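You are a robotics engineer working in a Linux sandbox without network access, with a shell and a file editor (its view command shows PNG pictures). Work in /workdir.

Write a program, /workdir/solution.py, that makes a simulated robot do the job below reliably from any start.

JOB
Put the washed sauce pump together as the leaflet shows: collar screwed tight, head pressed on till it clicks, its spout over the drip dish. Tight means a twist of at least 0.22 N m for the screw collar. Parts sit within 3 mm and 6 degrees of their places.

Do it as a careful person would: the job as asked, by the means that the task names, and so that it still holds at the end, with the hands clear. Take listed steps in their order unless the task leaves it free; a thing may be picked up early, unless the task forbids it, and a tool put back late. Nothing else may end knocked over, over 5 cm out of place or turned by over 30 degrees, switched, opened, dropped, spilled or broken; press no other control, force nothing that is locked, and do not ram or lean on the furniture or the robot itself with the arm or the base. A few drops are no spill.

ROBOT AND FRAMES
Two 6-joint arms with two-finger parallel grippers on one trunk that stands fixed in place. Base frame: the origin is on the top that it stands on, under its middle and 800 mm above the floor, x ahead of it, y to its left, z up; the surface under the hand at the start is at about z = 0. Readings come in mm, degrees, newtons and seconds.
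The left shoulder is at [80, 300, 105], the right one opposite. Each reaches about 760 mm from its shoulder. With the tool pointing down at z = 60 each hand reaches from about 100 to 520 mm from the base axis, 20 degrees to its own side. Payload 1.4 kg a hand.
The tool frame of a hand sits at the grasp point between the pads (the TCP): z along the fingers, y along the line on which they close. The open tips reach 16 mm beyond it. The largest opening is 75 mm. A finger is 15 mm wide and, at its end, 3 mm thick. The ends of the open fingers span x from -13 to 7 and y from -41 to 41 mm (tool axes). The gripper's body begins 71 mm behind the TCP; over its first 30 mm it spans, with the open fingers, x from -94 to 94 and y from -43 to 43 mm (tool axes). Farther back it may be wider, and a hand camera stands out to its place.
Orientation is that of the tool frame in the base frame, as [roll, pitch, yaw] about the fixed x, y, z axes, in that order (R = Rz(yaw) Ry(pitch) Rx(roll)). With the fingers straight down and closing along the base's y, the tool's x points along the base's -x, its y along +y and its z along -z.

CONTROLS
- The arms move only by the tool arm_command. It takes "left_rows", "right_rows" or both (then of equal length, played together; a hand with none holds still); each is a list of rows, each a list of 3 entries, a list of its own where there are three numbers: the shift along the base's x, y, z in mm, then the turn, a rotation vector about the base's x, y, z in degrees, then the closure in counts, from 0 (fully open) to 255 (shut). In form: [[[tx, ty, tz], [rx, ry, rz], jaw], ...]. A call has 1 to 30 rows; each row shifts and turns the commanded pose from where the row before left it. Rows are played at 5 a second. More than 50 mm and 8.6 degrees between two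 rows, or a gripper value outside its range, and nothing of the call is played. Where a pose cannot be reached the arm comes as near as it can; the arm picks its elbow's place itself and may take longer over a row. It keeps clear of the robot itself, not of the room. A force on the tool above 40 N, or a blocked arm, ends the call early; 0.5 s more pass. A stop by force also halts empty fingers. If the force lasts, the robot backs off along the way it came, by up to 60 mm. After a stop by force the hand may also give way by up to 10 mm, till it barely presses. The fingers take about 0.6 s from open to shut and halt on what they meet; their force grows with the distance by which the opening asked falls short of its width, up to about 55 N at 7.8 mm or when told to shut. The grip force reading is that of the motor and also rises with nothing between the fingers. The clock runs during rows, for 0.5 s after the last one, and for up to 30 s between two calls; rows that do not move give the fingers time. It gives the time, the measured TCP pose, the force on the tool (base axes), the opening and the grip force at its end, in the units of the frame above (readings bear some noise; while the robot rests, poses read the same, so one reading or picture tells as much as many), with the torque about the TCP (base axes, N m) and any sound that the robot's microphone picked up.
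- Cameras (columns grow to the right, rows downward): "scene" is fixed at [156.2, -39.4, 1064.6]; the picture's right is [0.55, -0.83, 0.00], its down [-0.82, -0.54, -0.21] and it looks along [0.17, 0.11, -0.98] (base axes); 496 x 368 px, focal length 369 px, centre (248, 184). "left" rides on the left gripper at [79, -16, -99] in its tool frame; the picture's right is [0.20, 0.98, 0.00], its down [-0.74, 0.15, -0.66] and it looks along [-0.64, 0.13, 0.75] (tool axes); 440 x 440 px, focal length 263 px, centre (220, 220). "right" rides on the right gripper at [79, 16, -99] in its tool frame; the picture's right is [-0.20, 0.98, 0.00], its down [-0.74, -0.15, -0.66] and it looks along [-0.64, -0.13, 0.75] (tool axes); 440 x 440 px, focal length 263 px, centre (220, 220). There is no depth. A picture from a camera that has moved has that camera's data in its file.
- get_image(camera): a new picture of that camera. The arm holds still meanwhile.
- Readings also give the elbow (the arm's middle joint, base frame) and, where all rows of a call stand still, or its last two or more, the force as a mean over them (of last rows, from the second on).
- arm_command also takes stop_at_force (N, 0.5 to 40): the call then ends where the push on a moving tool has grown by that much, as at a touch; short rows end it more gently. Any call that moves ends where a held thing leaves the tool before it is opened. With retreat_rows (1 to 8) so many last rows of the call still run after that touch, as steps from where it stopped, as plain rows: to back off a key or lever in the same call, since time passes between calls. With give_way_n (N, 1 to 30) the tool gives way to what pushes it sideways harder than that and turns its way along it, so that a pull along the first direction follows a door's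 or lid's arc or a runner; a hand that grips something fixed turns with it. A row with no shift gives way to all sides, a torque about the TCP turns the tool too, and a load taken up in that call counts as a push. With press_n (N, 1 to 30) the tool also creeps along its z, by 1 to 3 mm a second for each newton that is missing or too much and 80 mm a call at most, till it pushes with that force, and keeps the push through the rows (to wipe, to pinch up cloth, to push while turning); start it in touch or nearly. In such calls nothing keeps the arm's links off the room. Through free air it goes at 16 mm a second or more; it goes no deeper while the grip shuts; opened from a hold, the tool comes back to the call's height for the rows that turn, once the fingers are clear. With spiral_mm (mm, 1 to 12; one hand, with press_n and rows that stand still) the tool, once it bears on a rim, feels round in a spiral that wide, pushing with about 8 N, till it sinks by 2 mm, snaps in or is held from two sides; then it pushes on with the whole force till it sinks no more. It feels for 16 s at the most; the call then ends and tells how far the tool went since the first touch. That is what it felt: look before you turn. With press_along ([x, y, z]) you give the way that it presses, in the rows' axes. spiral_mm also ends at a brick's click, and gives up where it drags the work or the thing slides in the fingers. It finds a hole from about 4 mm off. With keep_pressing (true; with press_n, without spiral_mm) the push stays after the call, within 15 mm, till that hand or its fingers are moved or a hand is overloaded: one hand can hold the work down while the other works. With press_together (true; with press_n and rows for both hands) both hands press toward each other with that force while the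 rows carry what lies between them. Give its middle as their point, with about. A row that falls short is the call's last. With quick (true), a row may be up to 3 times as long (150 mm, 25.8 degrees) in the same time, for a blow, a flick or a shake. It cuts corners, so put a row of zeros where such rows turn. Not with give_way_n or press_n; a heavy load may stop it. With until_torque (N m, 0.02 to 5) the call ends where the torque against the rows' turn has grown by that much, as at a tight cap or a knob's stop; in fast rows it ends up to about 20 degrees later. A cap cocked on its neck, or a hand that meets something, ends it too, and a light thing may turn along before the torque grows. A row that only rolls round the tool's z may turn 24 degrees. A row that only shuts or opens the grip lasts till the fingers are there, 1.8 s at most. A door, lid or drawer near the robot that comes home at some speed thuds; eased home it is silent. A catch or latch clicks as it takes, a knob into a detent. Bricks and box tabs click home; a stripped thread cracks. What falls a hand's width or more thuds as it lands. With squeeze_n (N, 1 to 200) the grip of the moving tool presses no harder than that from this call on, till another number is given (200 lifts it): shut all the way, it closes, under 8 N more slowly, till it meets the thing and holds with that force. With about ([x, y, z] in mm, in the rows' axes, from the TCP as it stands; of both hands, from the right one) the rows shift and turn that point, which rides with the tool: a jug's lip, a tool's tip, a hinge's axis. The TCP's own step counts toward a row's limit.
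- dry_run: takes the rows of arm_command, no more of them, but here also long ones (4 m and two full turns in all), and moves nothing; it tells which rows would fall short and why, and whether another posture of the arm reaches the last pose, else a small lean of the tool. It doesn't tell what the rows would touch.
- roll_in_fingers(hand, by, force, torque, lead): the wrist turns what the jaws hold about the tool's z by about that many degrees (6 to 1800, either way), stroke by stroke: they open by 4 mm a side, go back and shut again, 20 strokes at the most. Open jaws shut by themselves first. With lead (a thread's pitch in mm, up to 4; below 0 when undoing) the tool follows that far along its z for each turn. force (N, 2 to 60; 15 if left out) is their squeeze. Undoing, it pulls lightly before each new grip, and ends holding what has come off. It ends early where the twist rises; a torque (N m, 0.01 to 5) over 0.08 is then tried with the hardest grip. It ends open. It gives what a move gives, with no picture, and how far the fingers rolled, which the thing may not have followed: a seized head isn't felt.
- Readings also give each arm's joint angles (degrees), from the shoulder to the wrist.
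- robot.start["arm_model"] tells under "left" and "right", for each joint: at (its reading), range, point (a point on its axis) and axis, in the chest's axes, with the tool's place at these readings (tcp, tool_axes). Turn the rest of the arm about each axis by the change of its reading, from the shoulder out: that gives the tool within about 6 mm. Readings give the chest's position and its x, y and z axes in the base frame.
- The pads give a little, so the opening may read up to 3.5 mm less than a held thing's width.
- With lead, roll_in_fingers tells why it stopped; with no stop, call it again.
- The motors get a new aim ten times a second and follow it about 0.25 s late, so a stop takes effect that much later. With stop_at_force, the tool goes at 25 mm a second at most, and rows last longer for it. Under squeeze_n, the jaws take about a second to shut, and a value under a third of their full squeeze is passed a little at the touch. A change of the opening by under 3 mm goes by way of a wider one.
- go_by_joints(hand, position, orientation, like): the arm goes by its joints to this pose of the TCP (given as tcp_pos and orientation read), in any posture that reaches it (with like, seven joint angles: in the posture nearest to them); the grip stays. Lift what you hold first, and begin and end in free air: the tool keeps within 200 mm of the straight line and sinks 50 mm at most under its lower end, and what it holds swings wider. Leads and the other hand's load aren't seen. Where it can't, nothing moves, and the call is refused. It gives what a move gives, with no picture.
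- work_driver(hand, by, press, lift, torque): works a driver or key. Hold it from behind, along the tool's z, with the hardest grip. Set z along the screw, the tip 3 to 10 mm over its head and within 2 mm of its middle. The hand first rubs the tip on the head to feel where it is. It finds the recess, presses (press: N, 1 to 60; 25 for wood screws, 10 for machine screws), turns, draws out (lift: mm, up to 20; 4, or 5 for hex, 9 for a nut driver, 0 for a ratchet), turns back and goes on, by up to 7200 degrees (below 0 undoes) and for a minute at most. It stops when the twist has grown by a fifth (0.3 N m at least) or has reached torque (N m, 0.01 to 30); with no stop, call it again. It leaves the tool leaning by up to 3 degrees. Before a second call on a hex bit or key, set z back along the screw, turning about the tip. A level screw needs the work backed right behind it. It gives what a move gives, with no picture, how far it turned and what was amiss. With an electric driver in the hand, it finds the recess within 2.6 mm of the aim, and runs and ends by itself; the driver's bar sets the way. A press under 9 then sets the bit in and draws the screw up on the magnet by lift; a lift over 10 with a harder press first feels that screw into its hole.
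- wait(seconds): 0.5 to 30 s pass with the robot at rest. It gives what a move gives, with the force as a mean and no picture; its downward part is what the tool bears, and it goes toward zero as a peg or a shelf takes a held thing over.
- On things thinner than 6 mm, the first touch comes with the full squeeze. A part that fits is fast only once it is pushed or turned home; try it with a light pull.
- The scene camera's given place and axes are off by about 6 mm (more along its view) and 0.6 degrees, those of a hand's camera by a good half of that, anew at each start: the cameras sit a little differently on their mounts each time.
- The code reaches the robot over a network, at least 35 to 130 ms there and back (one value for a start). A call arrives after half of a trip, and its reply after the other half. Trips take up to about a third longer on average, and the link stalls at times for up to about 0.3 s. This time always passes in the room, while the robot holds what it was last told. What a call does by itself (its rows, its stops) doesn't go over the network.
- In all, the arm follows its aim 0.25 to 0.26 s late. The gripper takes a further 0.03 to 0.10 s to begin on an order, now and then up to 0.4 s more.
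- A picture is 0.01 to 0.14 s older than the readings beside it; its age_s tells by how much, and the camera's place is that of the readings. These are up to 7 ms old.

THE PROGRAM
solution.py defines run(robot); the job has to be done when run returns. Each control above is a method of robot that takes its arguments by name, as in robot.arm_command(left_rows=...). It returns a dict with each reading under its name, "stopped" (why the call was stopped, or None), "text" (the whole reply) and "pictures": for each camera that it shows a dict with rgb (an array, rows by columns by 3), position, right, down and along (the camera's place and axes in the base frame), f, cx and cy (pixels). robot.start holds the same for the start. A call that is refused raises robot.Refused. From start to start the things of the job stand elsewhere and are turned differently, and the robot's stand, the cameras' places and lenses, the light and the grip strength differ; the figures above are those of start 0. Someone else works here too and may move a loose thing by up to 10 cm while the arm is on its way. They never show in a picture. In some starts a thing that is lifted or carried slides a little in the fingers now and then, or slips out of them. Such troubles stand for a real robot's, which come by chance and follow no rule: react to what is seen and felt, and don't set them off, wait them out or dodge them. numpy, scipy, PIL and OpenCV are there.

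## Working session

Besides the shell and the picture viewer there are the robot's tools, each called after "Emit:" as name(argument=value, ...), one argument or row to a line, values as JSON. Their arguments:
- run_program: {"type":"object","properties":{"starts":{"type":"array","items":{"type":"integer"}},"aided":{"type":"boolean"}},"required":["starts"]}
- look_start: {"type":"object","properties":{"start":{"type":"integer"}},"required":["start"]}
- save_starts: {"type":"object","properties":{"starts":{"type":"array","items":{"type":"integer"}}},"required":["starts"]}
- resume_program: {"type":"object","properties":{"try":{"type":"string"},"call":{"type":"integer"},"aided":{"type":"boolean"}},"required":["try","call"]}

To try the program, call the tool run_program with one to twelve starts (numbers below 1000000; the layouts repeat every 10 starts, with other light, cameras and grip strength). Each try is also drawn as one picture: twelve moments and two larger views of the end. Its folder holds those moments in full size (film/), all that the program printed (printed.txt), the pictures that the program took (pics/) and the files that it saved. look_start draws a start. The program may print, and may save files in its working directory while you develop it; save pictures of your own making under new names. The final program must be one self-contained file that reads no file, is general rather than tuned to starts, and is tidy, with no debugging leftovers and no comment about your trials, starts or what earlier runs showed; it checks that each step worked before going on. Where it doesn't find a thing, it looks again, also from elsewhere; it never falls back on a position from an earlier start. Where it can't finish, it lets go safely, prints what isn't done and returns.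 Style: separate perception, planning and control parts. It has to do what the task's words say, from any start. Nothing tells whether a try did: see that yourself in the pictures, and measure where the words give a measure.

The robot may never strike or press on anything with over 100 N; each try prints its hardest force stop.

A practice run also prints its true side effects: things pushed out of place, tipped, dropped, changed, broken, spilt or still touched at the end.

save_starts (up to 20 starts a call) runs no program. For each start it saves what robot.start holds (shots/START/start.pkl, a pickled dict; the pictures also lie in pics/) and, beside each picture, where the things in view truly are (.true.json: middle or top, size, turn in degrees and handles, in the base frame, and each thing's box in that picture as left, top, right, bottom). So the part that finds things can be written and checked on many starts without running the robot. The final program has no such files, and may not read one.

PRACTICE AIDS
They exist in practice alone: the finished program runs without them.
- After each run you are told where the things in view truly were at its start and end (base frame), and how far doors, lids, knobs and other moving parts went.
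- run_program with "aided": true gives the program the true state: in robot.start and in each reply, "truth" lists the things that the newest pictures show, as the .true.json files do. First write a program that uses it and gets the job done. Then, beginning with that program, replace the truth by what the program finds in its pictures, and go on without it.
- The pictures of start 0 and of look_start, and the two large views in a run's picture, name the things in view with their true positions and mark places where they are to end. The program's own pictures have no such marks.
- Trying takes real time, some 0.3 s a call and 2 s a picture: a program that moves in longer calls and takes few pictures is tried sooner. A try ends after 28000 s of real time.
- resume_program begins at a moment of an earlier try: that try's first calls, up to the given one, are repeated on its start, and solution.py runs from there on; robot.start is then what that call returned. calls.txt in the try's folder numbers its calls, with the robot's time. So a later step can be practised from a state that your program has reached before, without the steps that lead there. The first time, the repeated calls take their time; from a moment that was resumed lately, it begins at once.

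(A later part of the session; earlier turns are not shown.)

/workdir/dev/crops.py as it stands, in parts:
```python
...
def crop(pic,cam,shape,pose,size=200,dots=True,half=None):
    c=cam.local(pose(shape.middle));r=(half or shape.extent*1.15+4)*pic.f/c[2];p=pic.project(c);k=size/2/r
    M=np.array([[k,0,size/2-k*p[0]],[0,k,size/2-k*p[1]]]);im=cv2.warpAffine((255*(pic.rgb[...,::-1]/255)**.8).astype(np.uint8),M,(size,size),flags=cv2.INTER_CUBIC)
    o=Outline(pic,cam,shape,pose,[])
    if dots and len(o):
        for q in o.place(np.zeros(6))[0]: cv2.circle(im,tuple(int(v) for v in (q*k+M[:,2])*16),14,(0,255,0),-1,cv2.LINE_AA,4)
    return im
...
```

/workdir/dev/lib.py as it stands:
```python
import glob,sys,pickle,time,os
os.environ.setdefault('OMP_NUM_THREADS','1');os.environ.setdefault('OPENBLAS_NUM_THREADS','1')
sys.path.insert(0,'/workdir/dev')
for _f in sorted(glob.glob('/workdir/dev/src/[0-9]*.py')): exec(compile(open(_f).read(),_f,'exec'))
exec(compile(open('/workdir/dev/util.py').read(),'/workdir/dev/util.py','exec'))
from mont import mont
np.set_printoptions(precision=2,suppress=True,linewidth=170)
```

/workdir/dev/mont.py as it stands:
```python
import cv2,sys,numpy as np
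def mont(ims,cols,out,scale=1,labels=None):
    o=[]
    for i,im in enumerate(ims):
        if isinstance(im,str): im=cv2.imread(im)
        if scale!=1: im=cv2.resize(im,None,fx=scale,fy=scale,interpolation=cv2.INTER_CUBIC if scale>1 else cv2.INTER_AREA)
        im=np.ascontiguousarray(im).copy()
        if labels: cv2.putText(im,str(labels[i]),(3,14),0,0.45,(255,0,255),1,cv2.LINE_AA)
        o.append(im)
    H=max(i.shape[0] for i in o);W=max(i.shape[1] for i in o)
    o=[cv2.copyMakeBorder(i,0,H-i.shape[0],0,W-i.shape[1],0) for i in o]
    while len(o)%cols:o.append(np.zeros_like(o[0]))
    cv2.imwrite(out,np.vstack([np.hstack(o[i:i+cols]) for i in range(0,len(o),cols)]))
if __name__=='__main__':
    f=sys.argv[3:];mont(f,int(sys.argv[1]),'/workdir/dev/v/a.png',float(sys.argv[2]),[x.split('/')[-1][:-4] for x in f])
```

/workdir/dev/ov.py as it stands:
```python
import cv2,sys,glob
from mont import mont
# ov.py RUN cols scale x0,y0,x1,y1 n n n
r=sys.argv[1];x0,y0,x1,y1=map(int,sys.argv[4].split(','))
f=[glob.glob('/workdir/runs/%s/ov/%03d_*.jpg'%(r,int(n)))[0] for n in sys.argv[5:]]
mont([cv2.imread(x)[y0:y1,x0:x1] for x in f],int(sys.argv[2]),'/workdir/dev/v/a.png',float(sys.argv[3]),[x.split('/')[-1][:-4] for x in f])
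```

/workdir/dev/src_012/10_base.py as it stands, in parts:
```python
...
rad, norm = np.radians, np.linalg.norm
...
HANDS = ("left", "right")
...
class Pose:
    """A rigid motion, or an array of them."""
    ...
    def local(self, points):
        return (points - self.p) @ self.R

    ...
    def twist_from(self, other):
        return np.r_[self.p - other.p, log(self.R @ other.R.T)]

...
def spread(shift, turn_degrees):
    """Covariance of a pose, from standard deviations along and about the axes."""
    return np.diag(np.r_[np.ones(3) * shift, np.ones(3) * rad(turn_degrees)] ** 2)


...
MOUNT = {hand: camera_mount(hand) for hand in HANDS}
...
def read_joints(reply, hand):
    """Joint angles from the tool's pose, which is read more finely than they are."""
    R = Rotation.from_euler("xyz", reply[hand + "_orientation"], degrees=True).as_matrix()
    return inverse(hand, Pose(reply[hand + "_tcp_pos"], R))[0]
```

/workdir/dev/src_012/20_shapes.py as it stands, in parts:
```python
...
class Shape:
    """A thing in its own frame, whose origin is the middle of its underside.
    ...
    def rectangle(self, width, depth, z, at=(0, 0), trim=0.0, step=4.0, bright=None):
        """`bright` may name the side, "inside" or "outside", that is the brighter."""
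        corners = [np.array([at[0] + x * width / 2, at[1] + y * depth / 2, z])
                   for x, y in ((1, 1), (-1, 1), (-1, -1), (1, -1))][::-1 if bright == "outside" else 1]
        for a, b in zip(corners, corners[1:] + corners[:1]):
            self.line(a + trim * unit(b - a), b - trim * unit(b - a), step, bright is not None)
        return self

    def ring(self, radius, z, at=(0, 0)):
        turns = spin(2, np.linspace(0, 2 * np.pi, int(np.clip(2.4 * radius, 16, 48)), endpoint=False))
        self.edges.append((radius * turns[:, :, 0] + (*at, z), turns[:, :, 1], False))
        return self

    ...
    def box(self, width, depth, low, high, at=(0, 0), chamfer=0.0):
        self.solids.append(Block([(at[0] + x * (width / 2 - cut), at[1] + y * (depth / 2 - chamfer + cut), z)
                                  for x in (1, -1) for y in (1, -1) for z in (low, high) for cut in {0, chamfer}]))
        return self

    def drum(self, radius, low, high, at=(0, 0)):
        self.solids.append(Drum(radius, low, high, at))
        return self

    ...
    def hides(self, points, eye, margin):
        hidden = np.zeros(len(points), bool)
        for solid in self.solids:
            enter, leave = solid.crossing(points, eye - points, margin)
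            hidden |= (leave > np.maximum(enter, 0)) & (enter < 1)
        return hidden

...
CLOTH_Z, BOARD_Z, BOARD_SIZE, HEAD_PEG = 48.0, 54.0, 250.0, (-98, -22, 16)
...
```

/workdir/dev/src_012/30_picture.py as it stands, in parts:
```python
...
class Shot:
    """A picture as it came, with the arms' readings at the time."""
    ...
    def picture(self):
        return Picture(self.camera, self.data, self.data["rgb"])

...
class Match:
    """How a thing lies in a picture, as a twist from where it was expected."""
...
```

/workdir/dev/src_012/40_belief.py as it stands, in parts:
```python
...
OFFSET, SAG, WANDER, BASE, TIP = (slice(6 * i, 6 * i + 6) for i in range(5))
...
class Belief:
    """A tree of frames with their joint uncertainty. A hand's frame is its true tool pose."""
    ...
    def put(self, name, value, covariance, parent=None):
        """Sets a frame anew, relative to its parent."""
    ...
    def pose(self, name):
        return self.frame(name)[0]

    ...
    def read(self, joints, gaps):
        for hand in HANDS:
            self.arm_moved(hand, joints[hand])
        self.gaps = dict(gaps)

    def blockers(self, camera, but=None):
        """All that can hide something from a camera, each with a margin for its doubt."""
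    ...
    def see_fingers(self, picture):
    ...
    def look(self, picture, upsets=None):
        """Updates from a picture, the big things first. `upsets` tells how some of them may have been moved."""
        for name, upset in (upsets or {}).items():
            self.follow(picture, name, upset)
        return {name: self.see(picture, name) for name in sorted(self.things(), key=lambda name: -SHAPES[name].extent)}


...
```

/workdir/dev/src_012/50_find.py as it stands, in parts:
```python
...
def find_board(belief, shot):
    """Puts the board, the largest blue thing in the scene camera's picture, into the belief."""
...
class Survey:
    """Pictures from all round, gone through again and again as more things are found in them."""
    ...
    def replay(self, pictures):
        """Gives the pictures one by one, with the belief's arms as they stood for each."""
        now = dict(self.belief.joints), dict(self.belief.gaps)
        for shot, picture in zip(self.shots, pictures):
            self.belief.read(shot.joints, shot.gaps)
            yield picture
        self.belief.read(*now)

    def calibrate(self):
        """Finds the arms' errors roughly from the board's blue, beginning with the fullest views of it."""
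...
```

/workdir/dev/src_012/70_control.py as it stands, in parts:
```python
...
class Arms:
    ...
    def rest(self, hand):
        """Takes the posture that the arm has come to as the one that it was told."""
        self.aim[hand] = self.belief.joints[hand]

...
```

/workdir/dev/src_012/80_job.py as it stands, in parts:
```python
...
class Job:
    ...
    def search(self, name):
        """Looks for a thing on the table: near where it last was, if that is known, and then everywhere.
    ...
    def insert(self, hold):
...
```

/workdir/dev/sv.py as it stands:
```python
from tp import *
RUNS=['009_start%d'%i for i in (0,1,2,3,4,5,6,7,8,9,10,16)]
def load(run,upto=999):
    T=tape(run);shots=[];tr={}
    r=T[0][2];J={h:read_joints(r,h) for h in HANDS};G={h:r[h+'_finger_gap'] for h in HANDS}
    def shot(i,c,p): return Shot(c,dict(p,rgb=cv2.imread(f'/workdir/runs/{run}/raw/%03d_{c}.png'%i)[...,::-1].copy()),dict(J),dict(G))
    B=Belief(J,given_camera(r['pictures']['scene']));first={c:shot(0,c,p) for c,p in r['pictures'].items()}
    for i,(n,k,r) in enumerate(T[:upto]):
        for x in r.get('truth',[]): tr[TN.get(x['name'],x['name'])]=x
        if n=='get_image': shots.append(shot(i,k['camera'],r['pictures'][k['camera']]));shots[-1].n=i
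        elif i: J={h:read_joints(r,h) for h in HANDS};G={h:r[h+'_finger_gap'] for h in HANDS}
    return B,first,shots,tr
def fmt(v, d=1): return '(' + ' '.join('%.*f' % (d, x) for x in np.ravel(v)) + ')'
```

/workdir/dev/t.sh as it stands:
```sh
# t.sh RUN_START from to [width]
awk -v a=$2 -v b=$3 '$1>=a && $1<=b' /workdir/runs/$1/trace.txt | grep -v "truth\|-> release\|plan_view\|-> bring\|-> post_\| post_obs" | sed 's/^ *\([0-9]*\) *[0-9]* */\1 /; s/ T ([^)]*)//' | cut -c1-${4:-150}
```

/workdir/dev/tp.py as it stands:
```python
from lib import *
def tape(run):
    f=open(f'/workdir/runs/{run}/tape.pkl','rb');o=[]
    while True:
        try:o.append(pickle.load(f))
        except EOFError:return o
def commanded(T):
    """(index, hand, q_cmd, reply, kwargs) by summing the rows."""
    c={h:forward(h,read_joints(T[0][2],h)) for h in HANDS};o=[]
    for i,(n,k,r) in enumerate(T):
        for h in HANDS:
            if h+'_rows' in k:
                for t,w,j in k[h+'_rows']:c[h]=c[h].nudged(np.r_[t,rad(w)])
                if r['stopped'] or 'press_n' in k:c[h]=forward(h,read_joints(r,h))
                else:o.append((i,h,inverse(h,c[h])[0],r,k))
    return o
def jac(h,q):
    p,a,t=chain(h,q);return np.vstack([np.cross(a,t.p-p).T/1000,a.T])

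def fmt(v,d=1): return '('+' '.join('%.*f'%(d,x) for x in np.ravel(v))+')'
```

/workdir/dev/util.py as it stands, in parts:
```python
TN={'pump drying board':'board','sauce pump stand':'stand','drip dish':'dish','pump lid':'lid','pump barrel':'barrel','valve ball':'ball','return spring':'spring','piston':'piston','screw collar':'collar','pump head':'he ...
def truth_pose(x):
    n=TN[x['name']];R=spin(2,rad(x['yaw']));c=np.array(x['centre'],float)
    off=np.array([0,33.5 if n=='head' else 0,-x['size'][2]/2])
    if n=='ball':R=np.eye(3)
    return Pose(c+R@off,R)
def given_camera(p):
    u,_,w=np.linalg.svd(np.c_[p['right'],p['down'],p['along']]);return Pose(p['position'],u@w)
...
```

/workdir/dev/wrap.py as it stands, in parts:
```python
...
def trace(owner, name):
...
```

```bash
cd /workdir/dev; cat > er.py <<'E'
from tp import *
import glob
for s in sys.argv[1:]:
    f=sorted(glob.glob(f'/workdir/runs/{s}/ov/*.pkl'));d=pickle.load(open(f[-1],'rb'));v=d['value']
    for h in HANDS:
        e=v[h];c=Pose(*v[h+' camera']).twist_from(MOUNT[h])
        print(s[-2:],h[0],'off',fmt(np.degrees(e[OFFSET])),'sag',fmt(np.degrees(e[SAG]),2),'base',fmt(e[BASE][:3]),fmt(np.degrees(e[BASE][3:])),'tip',fmt(e[TIP][:3]),'cam',fmt(c[:3]),fmt(np.degrees(c[3:])))
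E
python3 er.py 012_start3{0,1,2,4,5,6,8,9}; python3 ov.py 012_start38 3 0.5 0,0,880,880 127 129 148 150 $(grep "look" ../runs/012_start38/trace.txt | awk '$1>150{print $1}' | head -2)
```

```text
30 l off (0.0 -0.2 -0.7 2.8 1.9 0.1) sag (0.00 0.04 0.04 0.03 0.53 -0.00) base (1.6 -1.5 -4.5) (-0.1 -0.2 0.0) tip (-0.4 0.0 -1.5) cam (3.2 -3.1 -3.3) (-0.1 0.0 -0.2)
30 r off (0.9 0.3 -1.7 1.1 -1.4 -1.2) sag (0.00 0.03 0.19 0.20 0.94 -0.00) base (-0.3 2.1 -1.0) (-0.1 -0.4 0.0) tip (-0.0 0.2 -0.4) cam (-0.2 -0.4 3.4) (-0.2 0.2 0.2)
31 l off (0.6 0.2 0.0 3.8 0.8 -7.1) sag (0.00 0.03 0.06 0.12 0.39 -0.00) base (1.2 4.5 -3.0) (0.2 -0.7 0.0) tip (-0.4 -0.5 -1.5) cam (0.6 0.6 0.1) (-0.2 0.0 -0.3)
31 r off (0.9 -0.1 0.1 -0.1 1.6 -4.6) sag (0.00 0.06 0.07 0.37 1.09 0.00) base (-1.0 -0.7 0.1) (-0.0 -0.5 0.0) tip (-0.8 -0.2 -1.0) cam (-2.5 -0.5 4.0) (-0.0 0.2 0.0)
32 l off (-0.4 0.5 -0.4 1.5 2.0 -3.0) sag (0.00 0.03 0.16 0.09 0.23 -0.00) base (2.3 1.1 -1.8) (0.2 -1.1 -0.0) tip (-0.2 -0.1 -1.5) cam (3.6 1.3 -2.6) (-0.0 -0.1 -0.1)
32 r off (0.2 -0.1 -1.3 2.0 0.5 1.2) sag (0.00 0.06 0.21 0.01 0.77 -0.00) base (3.9 -1.4 -0.6) (-0.3 -0.4 0.0) tip (0.0 0.0 -0.8) cam (2.9 -0.2 -2.5) (-0.1 -0.3 0.3)
34 l off (-1.4 0.1 -0.2 0.0 2.1 0.1) sag (0.00 0.06 0.14 0.18 0.78 0.00) base (0.6 -1.9 1.3) (-0.1 -0.8 -0.0) tip (-1.0 0.0 -1.9) cam (1.2 -2.7 -4.7) (0.3 -0.2 -0.1)
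34 r off (-1.1 0.6 0.3 2.6 0.7 -2.0) sag (0.00 0.05 -0.04 0.38 0.70 0.00) base (1.8 0.1 -0.5) (0.3 -0.8 -0.0) tip (-0.2 0.3 -0.6) cam (-3.8 1.8 2.6) (0.1 -0.5 0.0)
35 l off (-0.4 -0.3 0.1 -1.0 0.5 -1.0) sag (0.00 0.04 0.04 0.21 0.68 0.00) base (0.1 0.9 -0.5) (0.0 -0.3 -0.0) tip (-0.4 -0.1 -1.4) cam (1.0 -0.9 0.3) (0.0 -0.0 0.0)
35 r off (-0.7 0.7 -0.3 -0.2 1.6 -0.2) sag (0.00 0.03 0.01 0.29 1.10 -0.00) base (-1.0 -1.0 0.7) (-0.2 -0.9 -0.0) tip (-0.5 -0.0 -0.5) cam (-1.6 3.6 -0.7) (0.2 -0.2 0.1)
36 l off (0.0 -0.3 0.2 -1.1 -0.4 -2.8) sag (0.00 0.05 0.07 0.25 0.47 -0.00) base (-0.7 -0.3 0.1) (0.1 -0.4 0.0) tip (-0.4 -0.2 -1.4) cam (-0.5 2.4 2.2) (0.1 0.2 -0.2)
36 r off (-0.4 0.9 0.4 -0.4 0.7 -1.3) sag (0.00 0.05 0.04 0.24 0.88 -0.00) base (0.0 -2.0 0.3) (-0.1 -1.5 -0.0) tip (-0.2 0.0 -1.1) cam (-3.5 -1.2 2.6) (-0.3 -0.1 0.1)
38 l off (1.5 0.0 -0.0 -0.6 0.4 0.0) sag (0.00 0.05 0.12 0.35 0.71 -0.00) base (3.2 -0.7 0.8) (-0.0 -0.7 0.0) tip (-0.4 0.0 -1.2) cam (2.9 0.8 -1.5) (0.1 -0.1 -0.1)
38 r off (1.4 0.1 -0.7 -5.6 0.7 -1.5) sag (0.00 0.07 0.19 0.22 1.10 -0.00) base (-1.6 0.7 3.4) (0.0 -0.8 0.0) tip (-0.6 0.3 -0.0) cam (-2.3 1.4 4.5) (-0.0 0.0 0.1)
39 l off (0.1 -0.5 0.4 2.4 0.5 -2.5) sag (0.00 0.07 -0.01 0.19 0.14 -0.00) base (1.8 -1.3 -3.3) (0.2 -0.3 0.0) tip (-0.8 -0.5 -1.2) cam (-0.5 -0.7 3.5) (-0.0 -0.2 0.1)
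39 r off (-0.2 -0.2 0.0 1.8 1.1 -4.6) sag (0.00 0.05 0.02 0.32 1.12 -0.00) base (-0.1 1.2 -1.4) (-0.4 -0.5 -0.0) tip (-0.1 0.1 -0.5) cam (-3.1 0.5 0.6) (0.2 -0.1 -0.2)
```

View /workdir/dev/v/a.png

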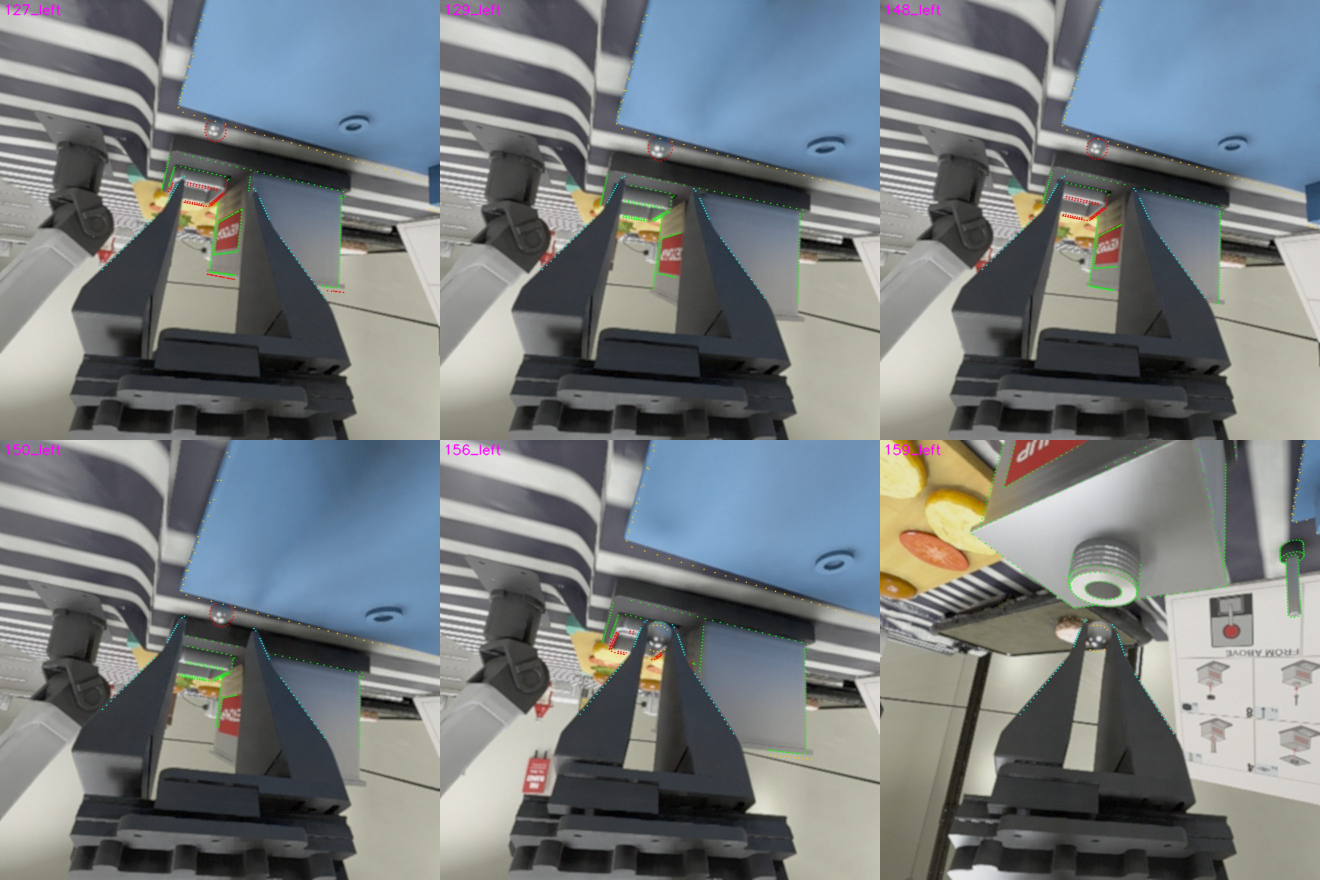

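```bash
cd /workdir/dev; cat crops.py | head -40; cat util.py
```

```text
from sv import *
def ref(run):
    c,p=pickle.load(open('/workdir/dev/ref_%s.pkl'%run[4:],'rb'));return {i:Pose(*v) for i,v in c.items()},{n:Pose(*v) for n,v in p.items()}
def crop(pic,cam,shape,pose,size=200,dots=True,half=None):
    c=cam.local(pose(shape.middle));r=(half or shape.extent*1.15+4)*pic.f/c[2];p=pic.project(c);k=size/2/r
    M=np.array([[k,0,size/2-k*p[0]],[0,k,size/2-k*p[1]]]);im=cv2.warpAffine((255*(pic.rgb[...,::-1]/255)**.8).astype(np.uint8),M,(size,size),flags=cv2.INTER_CUBIC)
    o=Outline(pic,cam,shape,pose,[])
    if dots and len(o):
        for q in o.place(np.zeros(6))[0]: cv2.circle(im,tuple(int(v) for v in (q*k+M[:,2])*16),14,(0,255,0),-1,cv2.LINE_AA,4)
    return im
def near_views(run,n,count):
    B,first,shots,tr=load(run);cams,poses=ref(run);o=[]
    for i,s in enumerate(shots):
        B.read(s.joints,s.gaps);cam=cams[i];c=poses[n](SHAPES[n].middle);pic=s.picture()
        if s.camera=='scene' or not pic.inside(cam.local(c),15): continue
        tool=cam@B.value[s.camera+' camera'].inv()
        if gripper_shape(75).hides(tool.local(c[None]),tool.local(cam.p),6)[0] or SHAPES['stand'].hides(poses['stand'].local(c[None]),poses['stand'].local(cam.p),3)[0] and n!='stand': continue
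        o.append((norm(cam.p-c),pic,cam,poses[n]))
    return [v[1:] for v in sorted(o,key=lambda v:v[0])[:count]]
if __name__=='__main__':
    n=sys.argv[1];ims=[];k=int(sys.argv[2]);size=int(sys.argv[3])
    for r in sys.argv[4:]:
        for pic,cam,pose in near_views('009_start'+r,n,k): ims.append(crop(pic,cam,SHAPES[n],pose,size))
    mont(ims,1500//size,'v/a.png')
TN={'pump drying board':'board','sauce pump stand':'stand','drip dish':'dish','pump lid':'lid','pump barrel':'barrel','valve ball':'ball','return spring':'spring','piston':'piston','screw collar':'collar','pump head':'head'}
def truth_pose(x):
    n=TN[x['name']];R=spin(2,rad(x['yaw']));c=np.array(x['centre'],float)
    off=np.array([0,33.5 if n=='head' else 0,-x['size'][2]/2])
    if n=='ball':R=np.eye(3)
    return Pose(c+R@off,R)
def given_camera(p):
    u,_,w=np.linalg.svd(np.c_[p['right'],p['down'],p['along']]);return Pose(p['position'],u@w)
def overlay(pic,B,seen=None,k=2,gamma=.7):
    im=cv2.resize((255*(pic.rgb[...,::-1]/255)**gamma).astype(np.uint8),None,fx=k,fy=k,interpolation=cv2.INTER_CUBIC)
    cam=B.pose(pic.camera+' camera')
    def dots(o,col):
        if len(o):
            for p in o.place(np.zeros(6))[0]: cv2.circle(im,tuple(int(v) for v in((p+.5)*k-.5)*16),13,col,-1,cv2.LINE_AA,4)
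    for n in B.things():
        s=(seen or {}).get(n)
        dots(Outline(pic,cam,SHAPES[n],B.pose(n),B.blockers(pic.camera,n)),(0,255,0) if s else (0,0,255) if s is False else (0,200,255))
    if pic.camera in HANDS: dots(Outline(pic,cam,finger_outline(B.gaps[pic.camera]),B.pose(pic.camera),[]),(255,255,0))
    return im
```

```bash
cd /workdir/dev; cat sv.py; cat > rp.py <<'E'
"""Loads the shots of a full run from its tape."""
from tp import *
import glob
def shots_of(run):
    T=tape(run);o=[];last=T[0][2];truth={}
    def pic(n,c,r): return dict(r['pictures'][c],rgb=np.ascontiguousarray(cv2.imread(f'/workdir/runs/{run}/raw/{n:03d}_{c}.png')[...,::-1]))
    for n,(name,k,r) in enumerate(T):
        if 'left_tcp_pos' in r: last=r
        for x in r.get('truth',[]):
            if x['name'] in TN: truth[TN[x['name']]]=x
        if name in('get_image','start'):
            for c in r['pictures']:
                s=Shot(c,pic(n,c,r),{h:read_joints(last,h) for h in HANDS},{h:last[h+'_finger_gap'] for h in HANDS});s.n=n;s.truth=dict(truth);o.append(s)
    return o
def fresh(shots):
    sc=[s for s in shots if s.camera=='scene'][0];B=Belief(sc.joints,given_camera(sc.data))
    for s in shots[:3]:
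        if s.camera in HANDS: B.see_fingers(s.picture())
    return B
def belief_at(run,n):
    d=pickle.load(open(glob.glob(f'/workdir/runs/{run}/ov/{n:03d}_*.pkl')[0],'rb'));B=Belief(d['joints'],Pose())
    for k in ('joints','gaps','slot','parent'): setattr(B,k,d[k])
    B.value={k:Pose(*v) if isinstance(v,tuple) else v for k,v in d['value'].items()};m=max(s.stop for s in B.slot.values());B.P=np.zeros((m,m));B.seen=d['seen'];return B
def errs(B):
    for h in HANDS:
        e=B.value[h];c=B.value[h+' camera'].twist_from(MOUNT[h])
        print('  ',h[0],'off',fmt(np.degrees(e[OFFSET])),'sag',fmt(np.degrees(e[SAG]),2),'base',fmt(e[BASE][:3]),fmt(np.degrees(e[BASE][3:])),'tip',fmt(e[TIP][:3]),'cam',fmt(c[:3]),fmt(np.degrees(c[3:])))
E
cat > /tmp/c1.py <<'E'
import sys;sys.path.insert(0,'/workdir/dev')
from rp import *
run='012_start38';sh=shots_of(run);sv=[s for s in sh if 3<=s.n<=41]
for anchor in (0,1):
    B=fresh(sh);B.read(sv[0].joints,sv[0].gaps);find_board(B,sv[0]);print(B.pose('board').p,np.degrees(B.pose('board').yaw),truth_pose(sv[-1].truth['board']).p,sv[-1].truth['board']['yaw'])
    if anchor: B.put('board',truth_pose(sv[-1].truth['board']),spread(.4,(.05,.05,.3)))
    S=Survey(B,sv);S.calibrate();print(B.pose('board').p,np.degrees(B.pose('board').yaw));errs(B)
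    print([(p.camera[0],round((B.look(p)['board'] or Match(0,0,0,0,0,0)).support,2)) for p in S.replay(S.pictures)]);errs(B)
E
python3 /tmp/c1.py | sed 's/np.float64//g'
```

```text
from tp import *
RUNS=['009_start%d'%i for i in (0,1,2,3,4,5,6,7,8,9,10,16)]
def load(run,upto=999):
    T=tape(run);shots=[];tr={}
    r=T[0][2];J={h:read_joints(r,h) for h in HANDS};G={h:r[h+'_finger_gap'] for h in HANDS}
    def shot(i,c,p): return Shot(c,dict(p,rgb=cv2.imread(f'/workdir/runs/{run}/raw/%03d_{c}.png'%i)[...,::-1].copy()),dict(J),dict(G))
    B=Belief(J,given_camera(r['pictures']['scene']));first={c:shot(0,c,p) for c,p in r['pictures'].items()}
    for i,(n,k,r) in enumerate(T[:upto]):
        for x in r.get('truth',[]): tr[TN.get(x['name'],x['name'])]=x
        if n=='get_image': shots.append(shot(i,k['camera'],r['pictures'][k['camera']]));shots[-1].n=i
        elif i: J={h:read_joints(r,h) for h in HANDS};G={h:r[h+'_finger_gap'] for h in HANDS}
    return B,first,shots,tr
def fmt(v, d=1): return '(' + ' '.join('%.*f' % (d, x) for x in np.ravel(v)) + ')'
[302.17  96.56  48.01] -89.90442430278011 [292.  90.  48.] -90.0
[301.8   96.61  48.04] -88.34257005421499
   l off (1.7 -0.3 0.2 0.0 0.4 0.4) sag (0.00 0.02 -0.04 0.07 0.63 -0.00) base (1.9 -0.7 -0.9) (0.1 -0.3 0.0) tip (-0.7 -0.0 -0.4) cam (2.5 0.7 -0.7) (0.1 -0.1 -0.1)
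   r off (1.6 0.2 -1.1 -4.2 0.4 -1.3) sag (0.00 0.08 -0.08 0.05 0.35 0.00) base (-1.8 1.0 -1.2) (-0.2 -0.3 0.0) tip (-0.9 0.1 -0.3) cam (-2.1 1.2 4.4) (-0.0 -0.0 0.0)
[('s', (0.82)), ('r', (0.82)), ('r', (0.71)), ('r', (0.83)), ('r', (0.74)), ('l', (0.76)), ('l', (0.81)), ('l', (0.9)), ('l', (0.91)), ('r', 0), ('l', (0.96)), ('r', (0.67)), ('l', (0.75)), ('r', (0.69)), ('l', (1.0)), ('r', 0), ('l', 0), ('l', 0), ('r', 0)]
   l off (1.9 -0.4 0.2 0.1 0.3 0.4) sag (0.00 0.02 -0.05 0.15 0.80 -0.00) base (2.0 -0.9 -1.3) (0.1 -0.4 0.0) tip (-0.9 -0.1 -0.5) cam (2.5 0.7 -0.7) (0.0 -0.0 -0.1)
   r off (1.5 0.2 -1.1 -4.2 0.5 -1.4) sag (0.00 0.07 -0.08 0.06 0.37 0.00) base (-2.0 1.2 -1.2) (-0.2 -0.4 0.0) tip (-0.9 0.3 -0.4) cam (-2.2 1.3 4.3) (0.0 0.0 0.0)
[302.17  96.56  48.01] -89.90442430278011 [292.  90.  48.] -90.0
[292.46  90.1   48.02] -89.33308758668679
   l off (0.6 -0.5 0.2 -0.1 0.3 0.2) sag (0.00 0.03 -0.01 0.07 0.62 -0.00) base (-2.4 -2.3 -0.6) (0.1 -0.3 0.0) tip (-0.8 0.1 -0.5) cam (2.5 0.8 -0.7) (0.1 -0.1 -0.1)
   r off (1.3 -0.7 -0.9 -3.6 0.3 -0.5) sag (0.00 0.10 0.00 0.42 0.39 0.00) base (-8.3 0.6 -1.8) (-0.2 -0.3 0.0) tip (-1.0 0.9 -0.6) cam (-1.7 1.3 4.5) (0.0 -0.3 0.0)
[('s', (0.82)), ('r', (0.8)), ('l', (0.9)), ('r', (0.82)), ('r', (0.72)), ('r', (0.7)), ('l', (0.77)), ('l', (0.91)), ('l', (0.8)), ('r', (0.72)), ('r', 0), ('l', (0.96)), ('l', (0.75)), ('l', (1.0)), ('r', (0.67)), ('r', 0), ('l', 0), ('l', 0), ('r', 0)]
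   l off (0.9 -0.5 0.2 -0.0 0.2 0.2) sag (0.00 0.02 -0.03 0.18 0.77 -0.00) base (-3.3 -3.5 -0.8) (0.2 -0.4 0.0) tip (-1.0 -0.0 -0.6) cam (2.5 0.7 -0.8) (0.1 -0.0 -0.1)
   r off (1.0 -0.7 -0.8 -4.2 0.6 -0.9) sag (0.00 0.10 0.02 0.35 0.23 0.00) base (-11.6 -0.5 -2.2) (-0.3 -0.6 0.0) tip (-1.4 0.6 -0.9) cam (-1.9 1.4 4.2) (0.0 -0.1 0.0)
```

```bash
cd /workdir/dev; cat > sm.py <<'E'
"""One line per run: per part the time, extra attempts and troubles."""
import sys,re
for run in sys.argv[1:]:
    o=[];last=None
    for l in open(f'/workdir/runs/{run}/trace.txt'):
        w=l.split()
        if len(w)<3 or not w[0].isdigit(): o.append('CRASH '+l.strip()[:60]);continue
        t=' '.join(w[2:]);x=None
        if re.match('fit |screw_collar|aim_spout',t): x='|'+(w[3][:4] if w[2]=='fit' else w[2][:5])+'@'+w[0]
        elif t.startswith('-> plan_transfer'): x=w[4][1].upper()+w[5][1:].split('.')[0]+re.search(r'lean(-?\d+)',t).group(1)+('' if 'None' in t else 'S')
        elif t.startswith('-> sink False'): x='sinkF'+re.search(r'@\((.*?)\)',t).group(1).split()[2]
        elif t.startswith('-> circle'): x='circ'+w[4][0]
        elif t.startswith('-> tighten'): x='tig'+w[4][0]
        elif t.startswith('!!'): x='['+' '.join(w[3:9])[:38]+']'
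        elif t.startswith('search') or t.startswith('inspect'): x=w[2]
        elif t.startswith('END'): x='END %ss %sMB'%(w[1],w[-1])
        elif w[2]=='.':
            F=[abs(float(v)) for v in re.search(r'F \((.*?)\)',t).group(1).split()]
            if max(F)>9 and 'head' not in o[-1]+''.join(o[-6:]): x='F%d@%s'%(max(F),w[0])
            if 'thud' in t or 'crack' in t: x='thud@'+w[0]
        if x and x!=last: o.append(x)
        last=x or last
    print(run[4:],' '.join(o))
E
python3 sm.py 012_start3{0,1,2,5,6,8,9}
```

```text
start30 |dish@42 L12-30 [NoWay the right camera has no] |lid@70 L11-50 |barr@94 R11-70 |ball@119 R13-24 |spri@145 L14-43 |pist@169 R14-30 |coll@195 R14-30 |screw@225 tigF tigT |head@313 L14-50 |aim_s@345 R15-30 END 782s 1933MB
start31 |dish@40 R12-36S sinkF6.7 R13-30 F10@70 [Lost the dish is not where] search |dish@89 L15-10S R11-30 |lid@133 L14-24 [NoWay the right camera has no] |barr@161 R14-36 |ball@191 R13-24 |spri@214 L15-30 [NoWay the right camera has no] |pist@237 R15-30 |coll@261 L14-30 |screw@286 tigF tigT |head@376 R11-50 |aim_s@405 END 943s 1832MB
start32 |dish@43 L14-10S L14-30 |lid@92 L13-43 |barr@121 R13-50 |ball@151 R13-24 |spri@173 R15-24 |pist@196 R14-36 |coll@224 R14-30 |screw@251 tigT |head@321 R11-50 sinkF12.1 sinkF12.0 circT |aim_s@371 R14-43 END 815s 1829MB
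start35 |dish@43 L14-10S sinkF6.9 R14-30 |lid@94 R11-36 [Stopped stopped in row 9 (right] search |lid@124 R12-36 |barr@150 R14-36 |ball@176 R13-30 |spri@202 L12-50 |pist@225 R15-30 |coll@254 R13-30 [Stopped stopped in row 11 (right] search |coll@282 R13-30 |screw@308 tigT |head@385 R14-36 sinkF11.4 |aim_s@427 END 984s 1924MB
start36 |dish@41 R11-36 |lid@67 R14-30 [Stopped stopped in row 11 (right] search |lid@95 L14-30 |barr@123 R14-36 |ball@150 L8-43 |spri@175 R15-24 |pist@200 R15-36 |coll@229 R14-30 [Lost the collar is not where] search |coll@251 L13-36 |screw@276 tigF tigT |head@359 R15-36 |aim_s@390 END 881s 1936MB
start38 |dish@41 L10-24 [NoWay the right camera has no] |lid@67 L14-30 |barr@94 R14-36 |ball@124 L12-36 [Lost the ball is not where] search |ball@145 L10-36 |spri@169 R12-50 |pist@197 R15-30 |coll@226 R13-36 sinkF3.6 |screw@255 tigF tigT |head@340 R15-36 sinkF11.8 sinkF12.1 circF |aim_s@392 END 848s 2001MB
start39 |dish@41 R12-30S R13-24 F9@81 F10@82 sinkF7.2 F11@95 sinkF7.7 circF |lid@113 R14-30 |barr@142 R14-36 |ball@172 L11-30 [NoWay the right camera has no] |spri@196 R15-30 sinkF68.8 |pist@230 L15-36 |coll@259 L13-36 [NoWay the right camera has no] sinkF3.0 |screw@287 F10@329 tigT |head@366 R14-36 |aim_s@395 R14-43 END 891s 1936MB
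```

```bash
cd /workdir/dev; ./t.sh 012_start39 66 112 175; ./t.sh 012_start31 55 71 175
```

```text
66 . r 5 at (439.0 -164.3 75.6) lag (1.6 -1.9 1.1) (-0.1 -0.1 -0.1) F (-0.7 -0.7 -0.7) gap 68.1 43.5   
66 lift dish 45.00
67 . r 11 at (436.4 -163.6 117.0) lag (-1.0 -1.2 -2.7) (-0.3 0.5 -0.1) F (1.5 1.0 0.1) gap 68.1 43.4   
67 -> lift None dish 
68 look r dish:0.67/161
68 insert dish
68 bring dish stand (0.0 -52.4 7.5)(0.0 0.0)0 7 0 2
69 . r 24 at (163.1 -121.2 111.2) lag (-1.8 -2.2 1.3) (0.1 0.1 -0.2) F (-0.7 1.4 0.7) gap 68.1 43.1   
70 . l 20 at (179.8 51.9 195.3) lag (0.3 -0.3 1.2) (0.3 -0.3 0.6) F (0.6 0.1 0.5) gap 74.7 0.0   
71 UPSET stand (2.5 -0.5 -0.3) (0.2 0.0 0.7)
71 look r boar:0.58/64 stan:0.77/116~(1.9 -0.1 -0.4 1.1) dish:0.73/161 pist:0.57/65 coll:NO ball:0.70/23
72 look l stan:0.72/302 dish:NO coll:0.84/49
72 enter dish@(0.8 -4.3 28.2)(0.6 -0.2)-1 7 0 [right,left]
72 align dish@(0.8 -4.3 28.2)(0.6 -0.2)-1 14.00 [right,left]
73 . r 12 at (165.9 -123.2 97.2) lag (-1.1 -2.4 -0.1) (-0.2 -0.0 0.0) F (0.5 -1.0 -0.8) gap 68.1 43.4   
74 look r boar:NO stan:0.67/107 dish:0.78/161 pist:NO ball:0.65/23
75 look l stan:0.71/341 dish:NO coll:0.72/50
76 . r 11 at (167.0 -120.0 95.7) lag (-0.1 0.9 -1.5) (-0.1 0.1 -0.0) F (1.1 -0.5 -1.4) gap 68.1 43.5   
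77 . r 11 at (168.2 -122.2 97.8) lag (1.2 -1.4 0.6) (0.0 0.1 -0.1) F (0.4 -0.6 0.9) gap 68.1 43.2   
78 . r 11 at (167.3 -119.1 97.9) lag (0.2 1.8 0.7) (-0.1 -0.0 0.1) F (0.0 -0.4 -0.1) gap 68.1 43.6   
79 . r 11 at (166.6 -122.2 96.3) lag (-0.5 -1.4 -0.9) (0.1 -0.3 -0.2) F (-0.4 0.2 -0.6) gap 68.1 43.0   
79 -> align None dish@(1.3 -0.2 13.1)(0.3 0.2)-0 
79 sink dish@(1.3 -0.2 13.1)(0.3 0.2)-0 -1 3
80 . r 11 at (168.2 -121.6 91.4) lag (1.3 -0.9 9.3) (0.3 -0.7 0.1) F (-2.6 0.8 7.0) gap 68.1 43.5   
81 . r 7 at (168.2 -121.7 91.2) lag (2.6 -1.9 12.2) (0.6 -1.1 0.3) F (-3.2 -0.5 9.2) gap 68.1 43.0   
82 . r 7 at (167.9 -121.2 90.2) lag (3.5 -2.3 14.2) (0.2 -1.7 0.3) F (-3.7 -0.2 10.5) gap 68.1 43.4   
82 -> sink False dish@(0.1 1.8 7.2)(1.7 0.4)0 
83 . r 10 at (168.0 -121.1 96.0) lag (1.0 -0.2 -1.3) (0.0 0.2 0.2) F (0.2 0.9 0.3) gap 68.1 43.3   
84 look r boar:0.60/47 stan:0.68/103 dish:0.77/161 pist:NO ball:0.65/23
85 look l stan:0.71/339 dish:NO coll:0.81/53
85 align dish@(0.2 1.1 12.1)(-0.2 -0.3)0 14.00 [right,left]
86 . r 11 at (167.5 -122.0 97.8) lag (0.4 -1.0 0.2) (0.0 0.2 -0.0) F (-1.3 0.1 -1.4) gap 68.1 44.1   
87 look r boar:NO stan:0.75/107 dish:0.80/161 pist:NO ball:NO
88 look l stan:0.73/337 dish:NO coll:0.75/53
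89 . r 11 at (166.5 -119.9 97.6) lag (-0.6 1.1 0.1) (-0.1 0.1 0.2) F (0.2 0.3 -0.6) gap 68.1 43.0   
90 . r 11 at (167.5 -122.2 97.9) lag (0.5 -1.2 0.3) (-0.0 -0.0 -0.2) F (-1.2 -0.3 -2.0) gap 68.1 43.9   
91 . r 11 at (167.2 -122.0 98.2) lag (0.2 -1.0 0.6) (-0.0 0.1 0.1) F (-0.1 0.0 -1.4) gap 68.1 43.2   
92 . r 11 at (166.5 -119.2 97.2) lag (-0.6 1.8 -0.4) (-0.0 0.1 0.1) F (-0.5 -0.6 0.1) gap 68.1 43.8   
92 -> align None dish@(-1.8 -0.7 13.6)(-0.0 -0.0)0 
92 sink dish@(-1.8 -0.7 13.6)(-0.0 -0.0)0 -1 3
93 . r 11 at (167.3 -120.2 91.6) lag (0.3 0.6 9.2) (0.9 -0.7 0.4) F (-0.3 -0.5 3.3) gap 68.1 43.7   
94 . r 7 at (168.1 -120.9 91.4) lag (1.4 0.6 12.1) (1.0 -1.3 0.3) F (-1.4 0.2 6.4) gap 68.1 43.5   
95 . r 7 at (168.3 -121.0 91.1) lag (2.8 0.5 14.8) (1.2 -1.8 0.3) F (-3.4 -0.8 11.4) gap 68.1 43.0   
95 -> sink False dish@(-0.7 2.1 7.7)(1.7 1.3)0 
95 circle dish@(-0.7 2.1 7.7)(1.7 1.3)0 -3 3
96 . r 12 at (169.6 -120.7 90.8) lag (2.6 0.1 10.6) (0.9 -1.7 0.1) F (-1.4 -1.4 6.8) gap 68.1 42.9   
97 . r 12 at (170.9 -120.8 90.6) lag (3.9 -0.0 10.4) (0.9 -2.1 0.0) F (-2.6 -0.7 6.8) gap 68.1 43.4   
98 . r 12 at (171.6 -120.5 90.8) lag (4.7 0.2 10.6) (1.1 -2.2 0.1) F (-1.3 -3.4 7.1) gap 68.1 43.4   
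98 -> circle False dish@(-1.3 5.5 7.4)(2.1 1.2)0 
99 . r 9 at (167.1 -120.8 97.3) lag (0.1 0.3 -0.3) (0.2 -0.2 0.0) F (-0.6 0.0 0.2) gap 68.1 43.5   
100 look r boar:NO stan:0.76/102 dish:0.80/161 pist:NO ball:0.74/23
101 look l stan:0.74/336 dish:NO coll:0.83/53
101 align dish@(-0.3 0.3 13.4)(0.4 0.2)0 14.00 [right,left]
102 . r 11 at (166.9 -121.0 97.5) lag (-0.2 -0.1 -0.0) (0.2 -0.1 -0.0) F (0.1 -0.4 -0.5) gap 68.1 43.7   
103 UPSET stand (-1.5 0.7 0.2) (-0.2 0.3 -0.1)
103 look r boar:0.57/51 stan:0.84/106~(-1.3 0.6 0.3 0.5) dish:0.79/161 pist:NO coll:NO ball:NO
104 look l stan:0.73/338~(1.0 0.1 -0.2 0.4) dish:NO coll:0.81/53
105 . r 11 at (167.1 -120.6 97.0) lag (0.3 -0.4 -0.8) (0.0 0.1 -0.1) F (-0.4 0.3 -0.8) gap 68.1 43.4   
105 -> align None dish@(0.4 0.2 13.3)(-0.1 0.0)-0 
105 sink dish@(0.4 0.2 13.3)(-0.1 0.0)-0 -1 3
106 . r 11 at (166.4 -120.2 84.2) lag (-0.4 -0.1 1.4) (0.1 -0.1 -0.0) F (-0.3 0.1 0.6) gap 68.1 43.4   
106 -> sink True dish@(0.2 -0.4 0.5)(0.1 0.0)-0 
106 -> enter None dish@(0.2 -0.4 0.5)(0.1 0.0)-0 
106 sink dish@(0.2 -0.4 0.5)(0.1 0.0)-0 -5 2.50 3
107 . r 7 at (166.3 -120.1 84.1) lag (-0.5 -0.2 5.5) (0.4 -0.3 0.3) F (-0.2 1.0 3.9) gap 68.1 43.2   
107 -> sink True dish@(-0.1 -0.5 0.4)(0.2 0.4)0 
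108 look r boar:0.62/42 stan:0.66/88 dish:0.76/140 pist:0.62/53 ball:0.78/23
109 look l stan:0.74/323 dish:NO coll:0.75/53
109 release dish@(-0.7 -0.8 0.2)(0.1 0.4)0
110 . r 6 at (166.2 -119.1 83.9) lag (-0.4 0.2 5.5) (0.5 -0.3 0.4) F (-1.5 -0.2 3.6) gap 74.5 0.2   
111 . r 10 at (153.5 -119.4 117.0) lag (1.4 -0.1 0.9) (-0.0 -0.3 -0.3) F (-0.9 1.8 2.1) gap 74.5 0.0   
112 look r boar:NO stan:0.61/148 dish:0.91/171~(-0.1 -0.5 -0.1 1.4) pist:0.63/73 coll:0.71/34 ball:0.74/23
55 . r 11 at (238.9 135.8 81.4) lag (0.4 -0.8 -1.7) (-0.0 0.1 -0.2) F (0.2 0.5 0.1) gap 48.3 56.5   
56 . r 11 at (236.8 137.1 84.2) lag (-1.7 0.4 1.1) (-0.2 0.2 0.4) F (-0.5 -0.3 -1.3) gap 48.3 56.7   
57 . r 11 at (239.3 135.6 81.2) lag (0.8 -1.1 -1.9) (-0.1 0.0 -0.2) F (-0.4 -0.3 -0.5) gap 48.3 57.1   
57 -> align None dish@(0.8 -1.1 8.1)(-0.1 0.0)-0 
57 sink dish@(0.8 -1.1 8.1)(-0.1 0.0)-0 -2 1
58 . r 9 at (241.5 139.0 80.2) lag (3.0 2.1 9.2) (1.3 -0.8 -0.2) F (0.0 2.0 4.2) gap 48.3 56.6   
59 . r 7 at (239.8 139.5 79.7) lag (4.3 5.0 11.9) (1.9 -1.5 -0.3) F (-0.8 -1.5 0.7) gap 48.3 56.9   
60 . r 7 at (239.3 139.6 79.4) lag (5.1 7.9 14.5) (2.5 -1.7 -0.4) F (1.1 -1.3 1.6) gap 48.3 56.8   
60 -> sink False dish@(1.3 3.8 6.7)(2.5 -1.6)-0 
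60 release dish@(1.3 3.8 6.7)(2.5 -1.6)-0
61 . r 6 at (235.8 136.9 73.5) lag (1.5 5.3 8.5) (1.9 -0.6 0.0) F (-0.1 -1.6 -0.1) gap 72.4 0.1   
62 . r 10 at (219.0 128.4 103.6) lag (1.4 2.6 2.4) (0.5 -0.4 0.0) F (0.1 0.3 0.5) gap 72.5 0.0   
63 look r boar:NO lid:0.76/129 head:0.64/89 dish:0.79/182~(0.2 -4.4 0.5 5.0) pist:0.63/83 coll:NO spri:NO ball:NO
63 -> set_down None dish 
63 plan_transfer dish .
63 -> plan_transfer [right m13.6 w69 b10 lean-30,None] 0.6s
63 take dish right m13.6 w69 b10 lean-30
64 . r 21 at (260.5 104.8 135.9) lag (1.0 3.0 3.5) (0.3 0.6 -0.1) F (1.4 0.7 1.8) gap 72.5 0.1   
65 look r boar:NO lid:0.88/137 head:0.73/73 dish:0.90/175~(1.6 0.5 -0.4 0.3) coll:NO spri:NO ball:0.65/23
66 . r 14 at (255.6 121.1 109.5) lag (1.4 1.6 4.4) (0.5 0.8 0.1) F (-3.9 -4.7 -2.8) gap 72.5 0.0   
67 look r boar:0.59/64 lid:0.88/97 head:0.71/56 dish:0.89/190 coll:NO spri:NO ball:0.65/23
68 . r 10 at (250.4 130.7 96.8) lag (-0.1 -0.3 10.3) (0.8 -0.1 -0.4) F (0.0 -3.0 2.6) gap 72.5 0.0   
69 . r 9 at (251.1 131.6 96.7) lag (1.0 0.0 20.5) (1.9 -0.5 -0.5) F (-1.1 -2.8 5.9) gap 75.2 0.1   
70 . r 9 at (250.7 132.4 96.2) lag (1.6 1.2 30.2) (2.8 -0.4 -0.7) F (-0.1 -2.1 10.7) gap 75.2 0.0   
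71 . r 5 at (252.4 139.4 84.0) lag (3.3 8.4 18.1) (2.8 -0.9 0.1) F (1.3 -0.7 7.3) gap 2.8 57.4   
71 !! Lost the dish is not where it was
71 !! Lost the dish is not where it was
71 recover .
```

```bash
cd /workdir/dev; cat pf.py; cat > bf.py <<'E'
from rp import *
from crops import crop
def feat(rest=(8,22,20,-60,-22),peg=(11,15,4,24),sp=(6,12),ring=(7,9)):
    a=Shape().rectangle(rest[0],rest[1],rest[2],rest[3:],step=2).rectangle(rest[0],rest[1],6,rest[3:],step=2).box(rest[0],rest[1],6,rest[2],rest[3:])
    at=HEAD_PEG[:2];b=Shape().ring(peg[0],peg[1],at).ring(peg[0],6,at).ring(peg[2],peg[3],at).ring(peg[2],peg[1],at).drum(peg[0],6,peg[1],at).drum(peg[2],peg[1],peg[3],at)
    c=Shape().ring(sp[0],sp[1],(35,-25)).ring(sp[0],6,(35,-25)).drum(sp[0],6,sp[1],(35,-25))
    d=Shape().ring(ring[0],ring[1],(90,-25)).ring(ring[0],6,(90,-25)).drum(ring[0],6,ring[1],(90,-25))
    return a,b,c,d
def show(F):
    ims=[];V=[]
    for run in ('012_start34','012_start35','012_start38'):
        for s in shots_of(run):
            if glob.glob(f'/workdir/runs/{run}/ov/{s.n:03d}_*.pkl') and s.camera!='scene':
                B=belief_at(run,s.n)
                if B.seen.get('board'): V.append((s,B))
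    for shape in F:
        c=[]
        for s,B in V:
            cam=B.pose(s.camera+' camera');p=B.pose('board')(shape.middle);l=cam.local(p)
            if (np.abs(l[:2]/l[2])<.75).all() and l[2]>0 and not any(o.hides(at.local(B.pose('board')(shape.cloud)),at.local(cam.p),0).mean()>.15 for o,at,_ in B.blockers(s.camera,'board')): c.append((norm(l),s,B,cam))
        c.sort(key=lambda v:v[0]);ch=[]
        for v in c:
            if len(ch)<6 and all(norm(v[3].p-w[3].p)>45 for w in ch): ch.append(v)
        ims+=[crop(s.picture(),cam,shape,B.pose('board'),240,half=24) for _,s,B,cam in ch]+[np.zeros((240,240,3),np.uint8)]*(6-len(ch))
    mont(ims,6,'v/a.png')
if __name__=='__main__': show(eval('feat(%s)'%' '.join(sys.argv[1:])))
E
python3 bf.py
```

```text
"""Fits the parameters of a shape to close-ups by coordinate search."""
from cu import *
def score(V,s,sig=.6):
    t=[]
    for v in V:
        o=Outline(v['pic'],v['cam'],s,v['pose'],v['bl'])
        if len(o)<10: t.append(0);continue
        tw=np.zeros(6);root=np.linalg.cholesky(about(s,v['pose'],spread(1,1.2)))
        for _ in range(1):
            _,J,off,tr=o.edges(tw,2.0);w=tr/(1+(off/.7)**2)
            tw=root@np.linalg.solve(np.eye(6)+root.T@J.T@(J*w[:,None])@root,root.T@(J.T@(w*off)))
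        t.append(((tr>0)*np.exp(-.5*((off-J@tw)/sig)**2)).mean())
    return np.mean(t)
def fit(V,make,P,free,steps=(.8,.4,.2),C=spread(1.5,2)):
    for st in steps:
        s=make(**P)
        for v in V: refit(v,s,C)
        best=score(V,s)
        for k in free:
            for d in (st,-st):
                while True:
                    Q=dict(P);Q[k]=round(P[k]+d*(free[k] if isinstance(free,dict) else 1),3);x=score(V,make(**Q))
                    if x<=best+1e-4: break
                    best,P=x,Q
        print('%.3f sup %.2f'%(best,np.mean([v.get('sup',0) for v in V])),P,flush=True)
    return P
```

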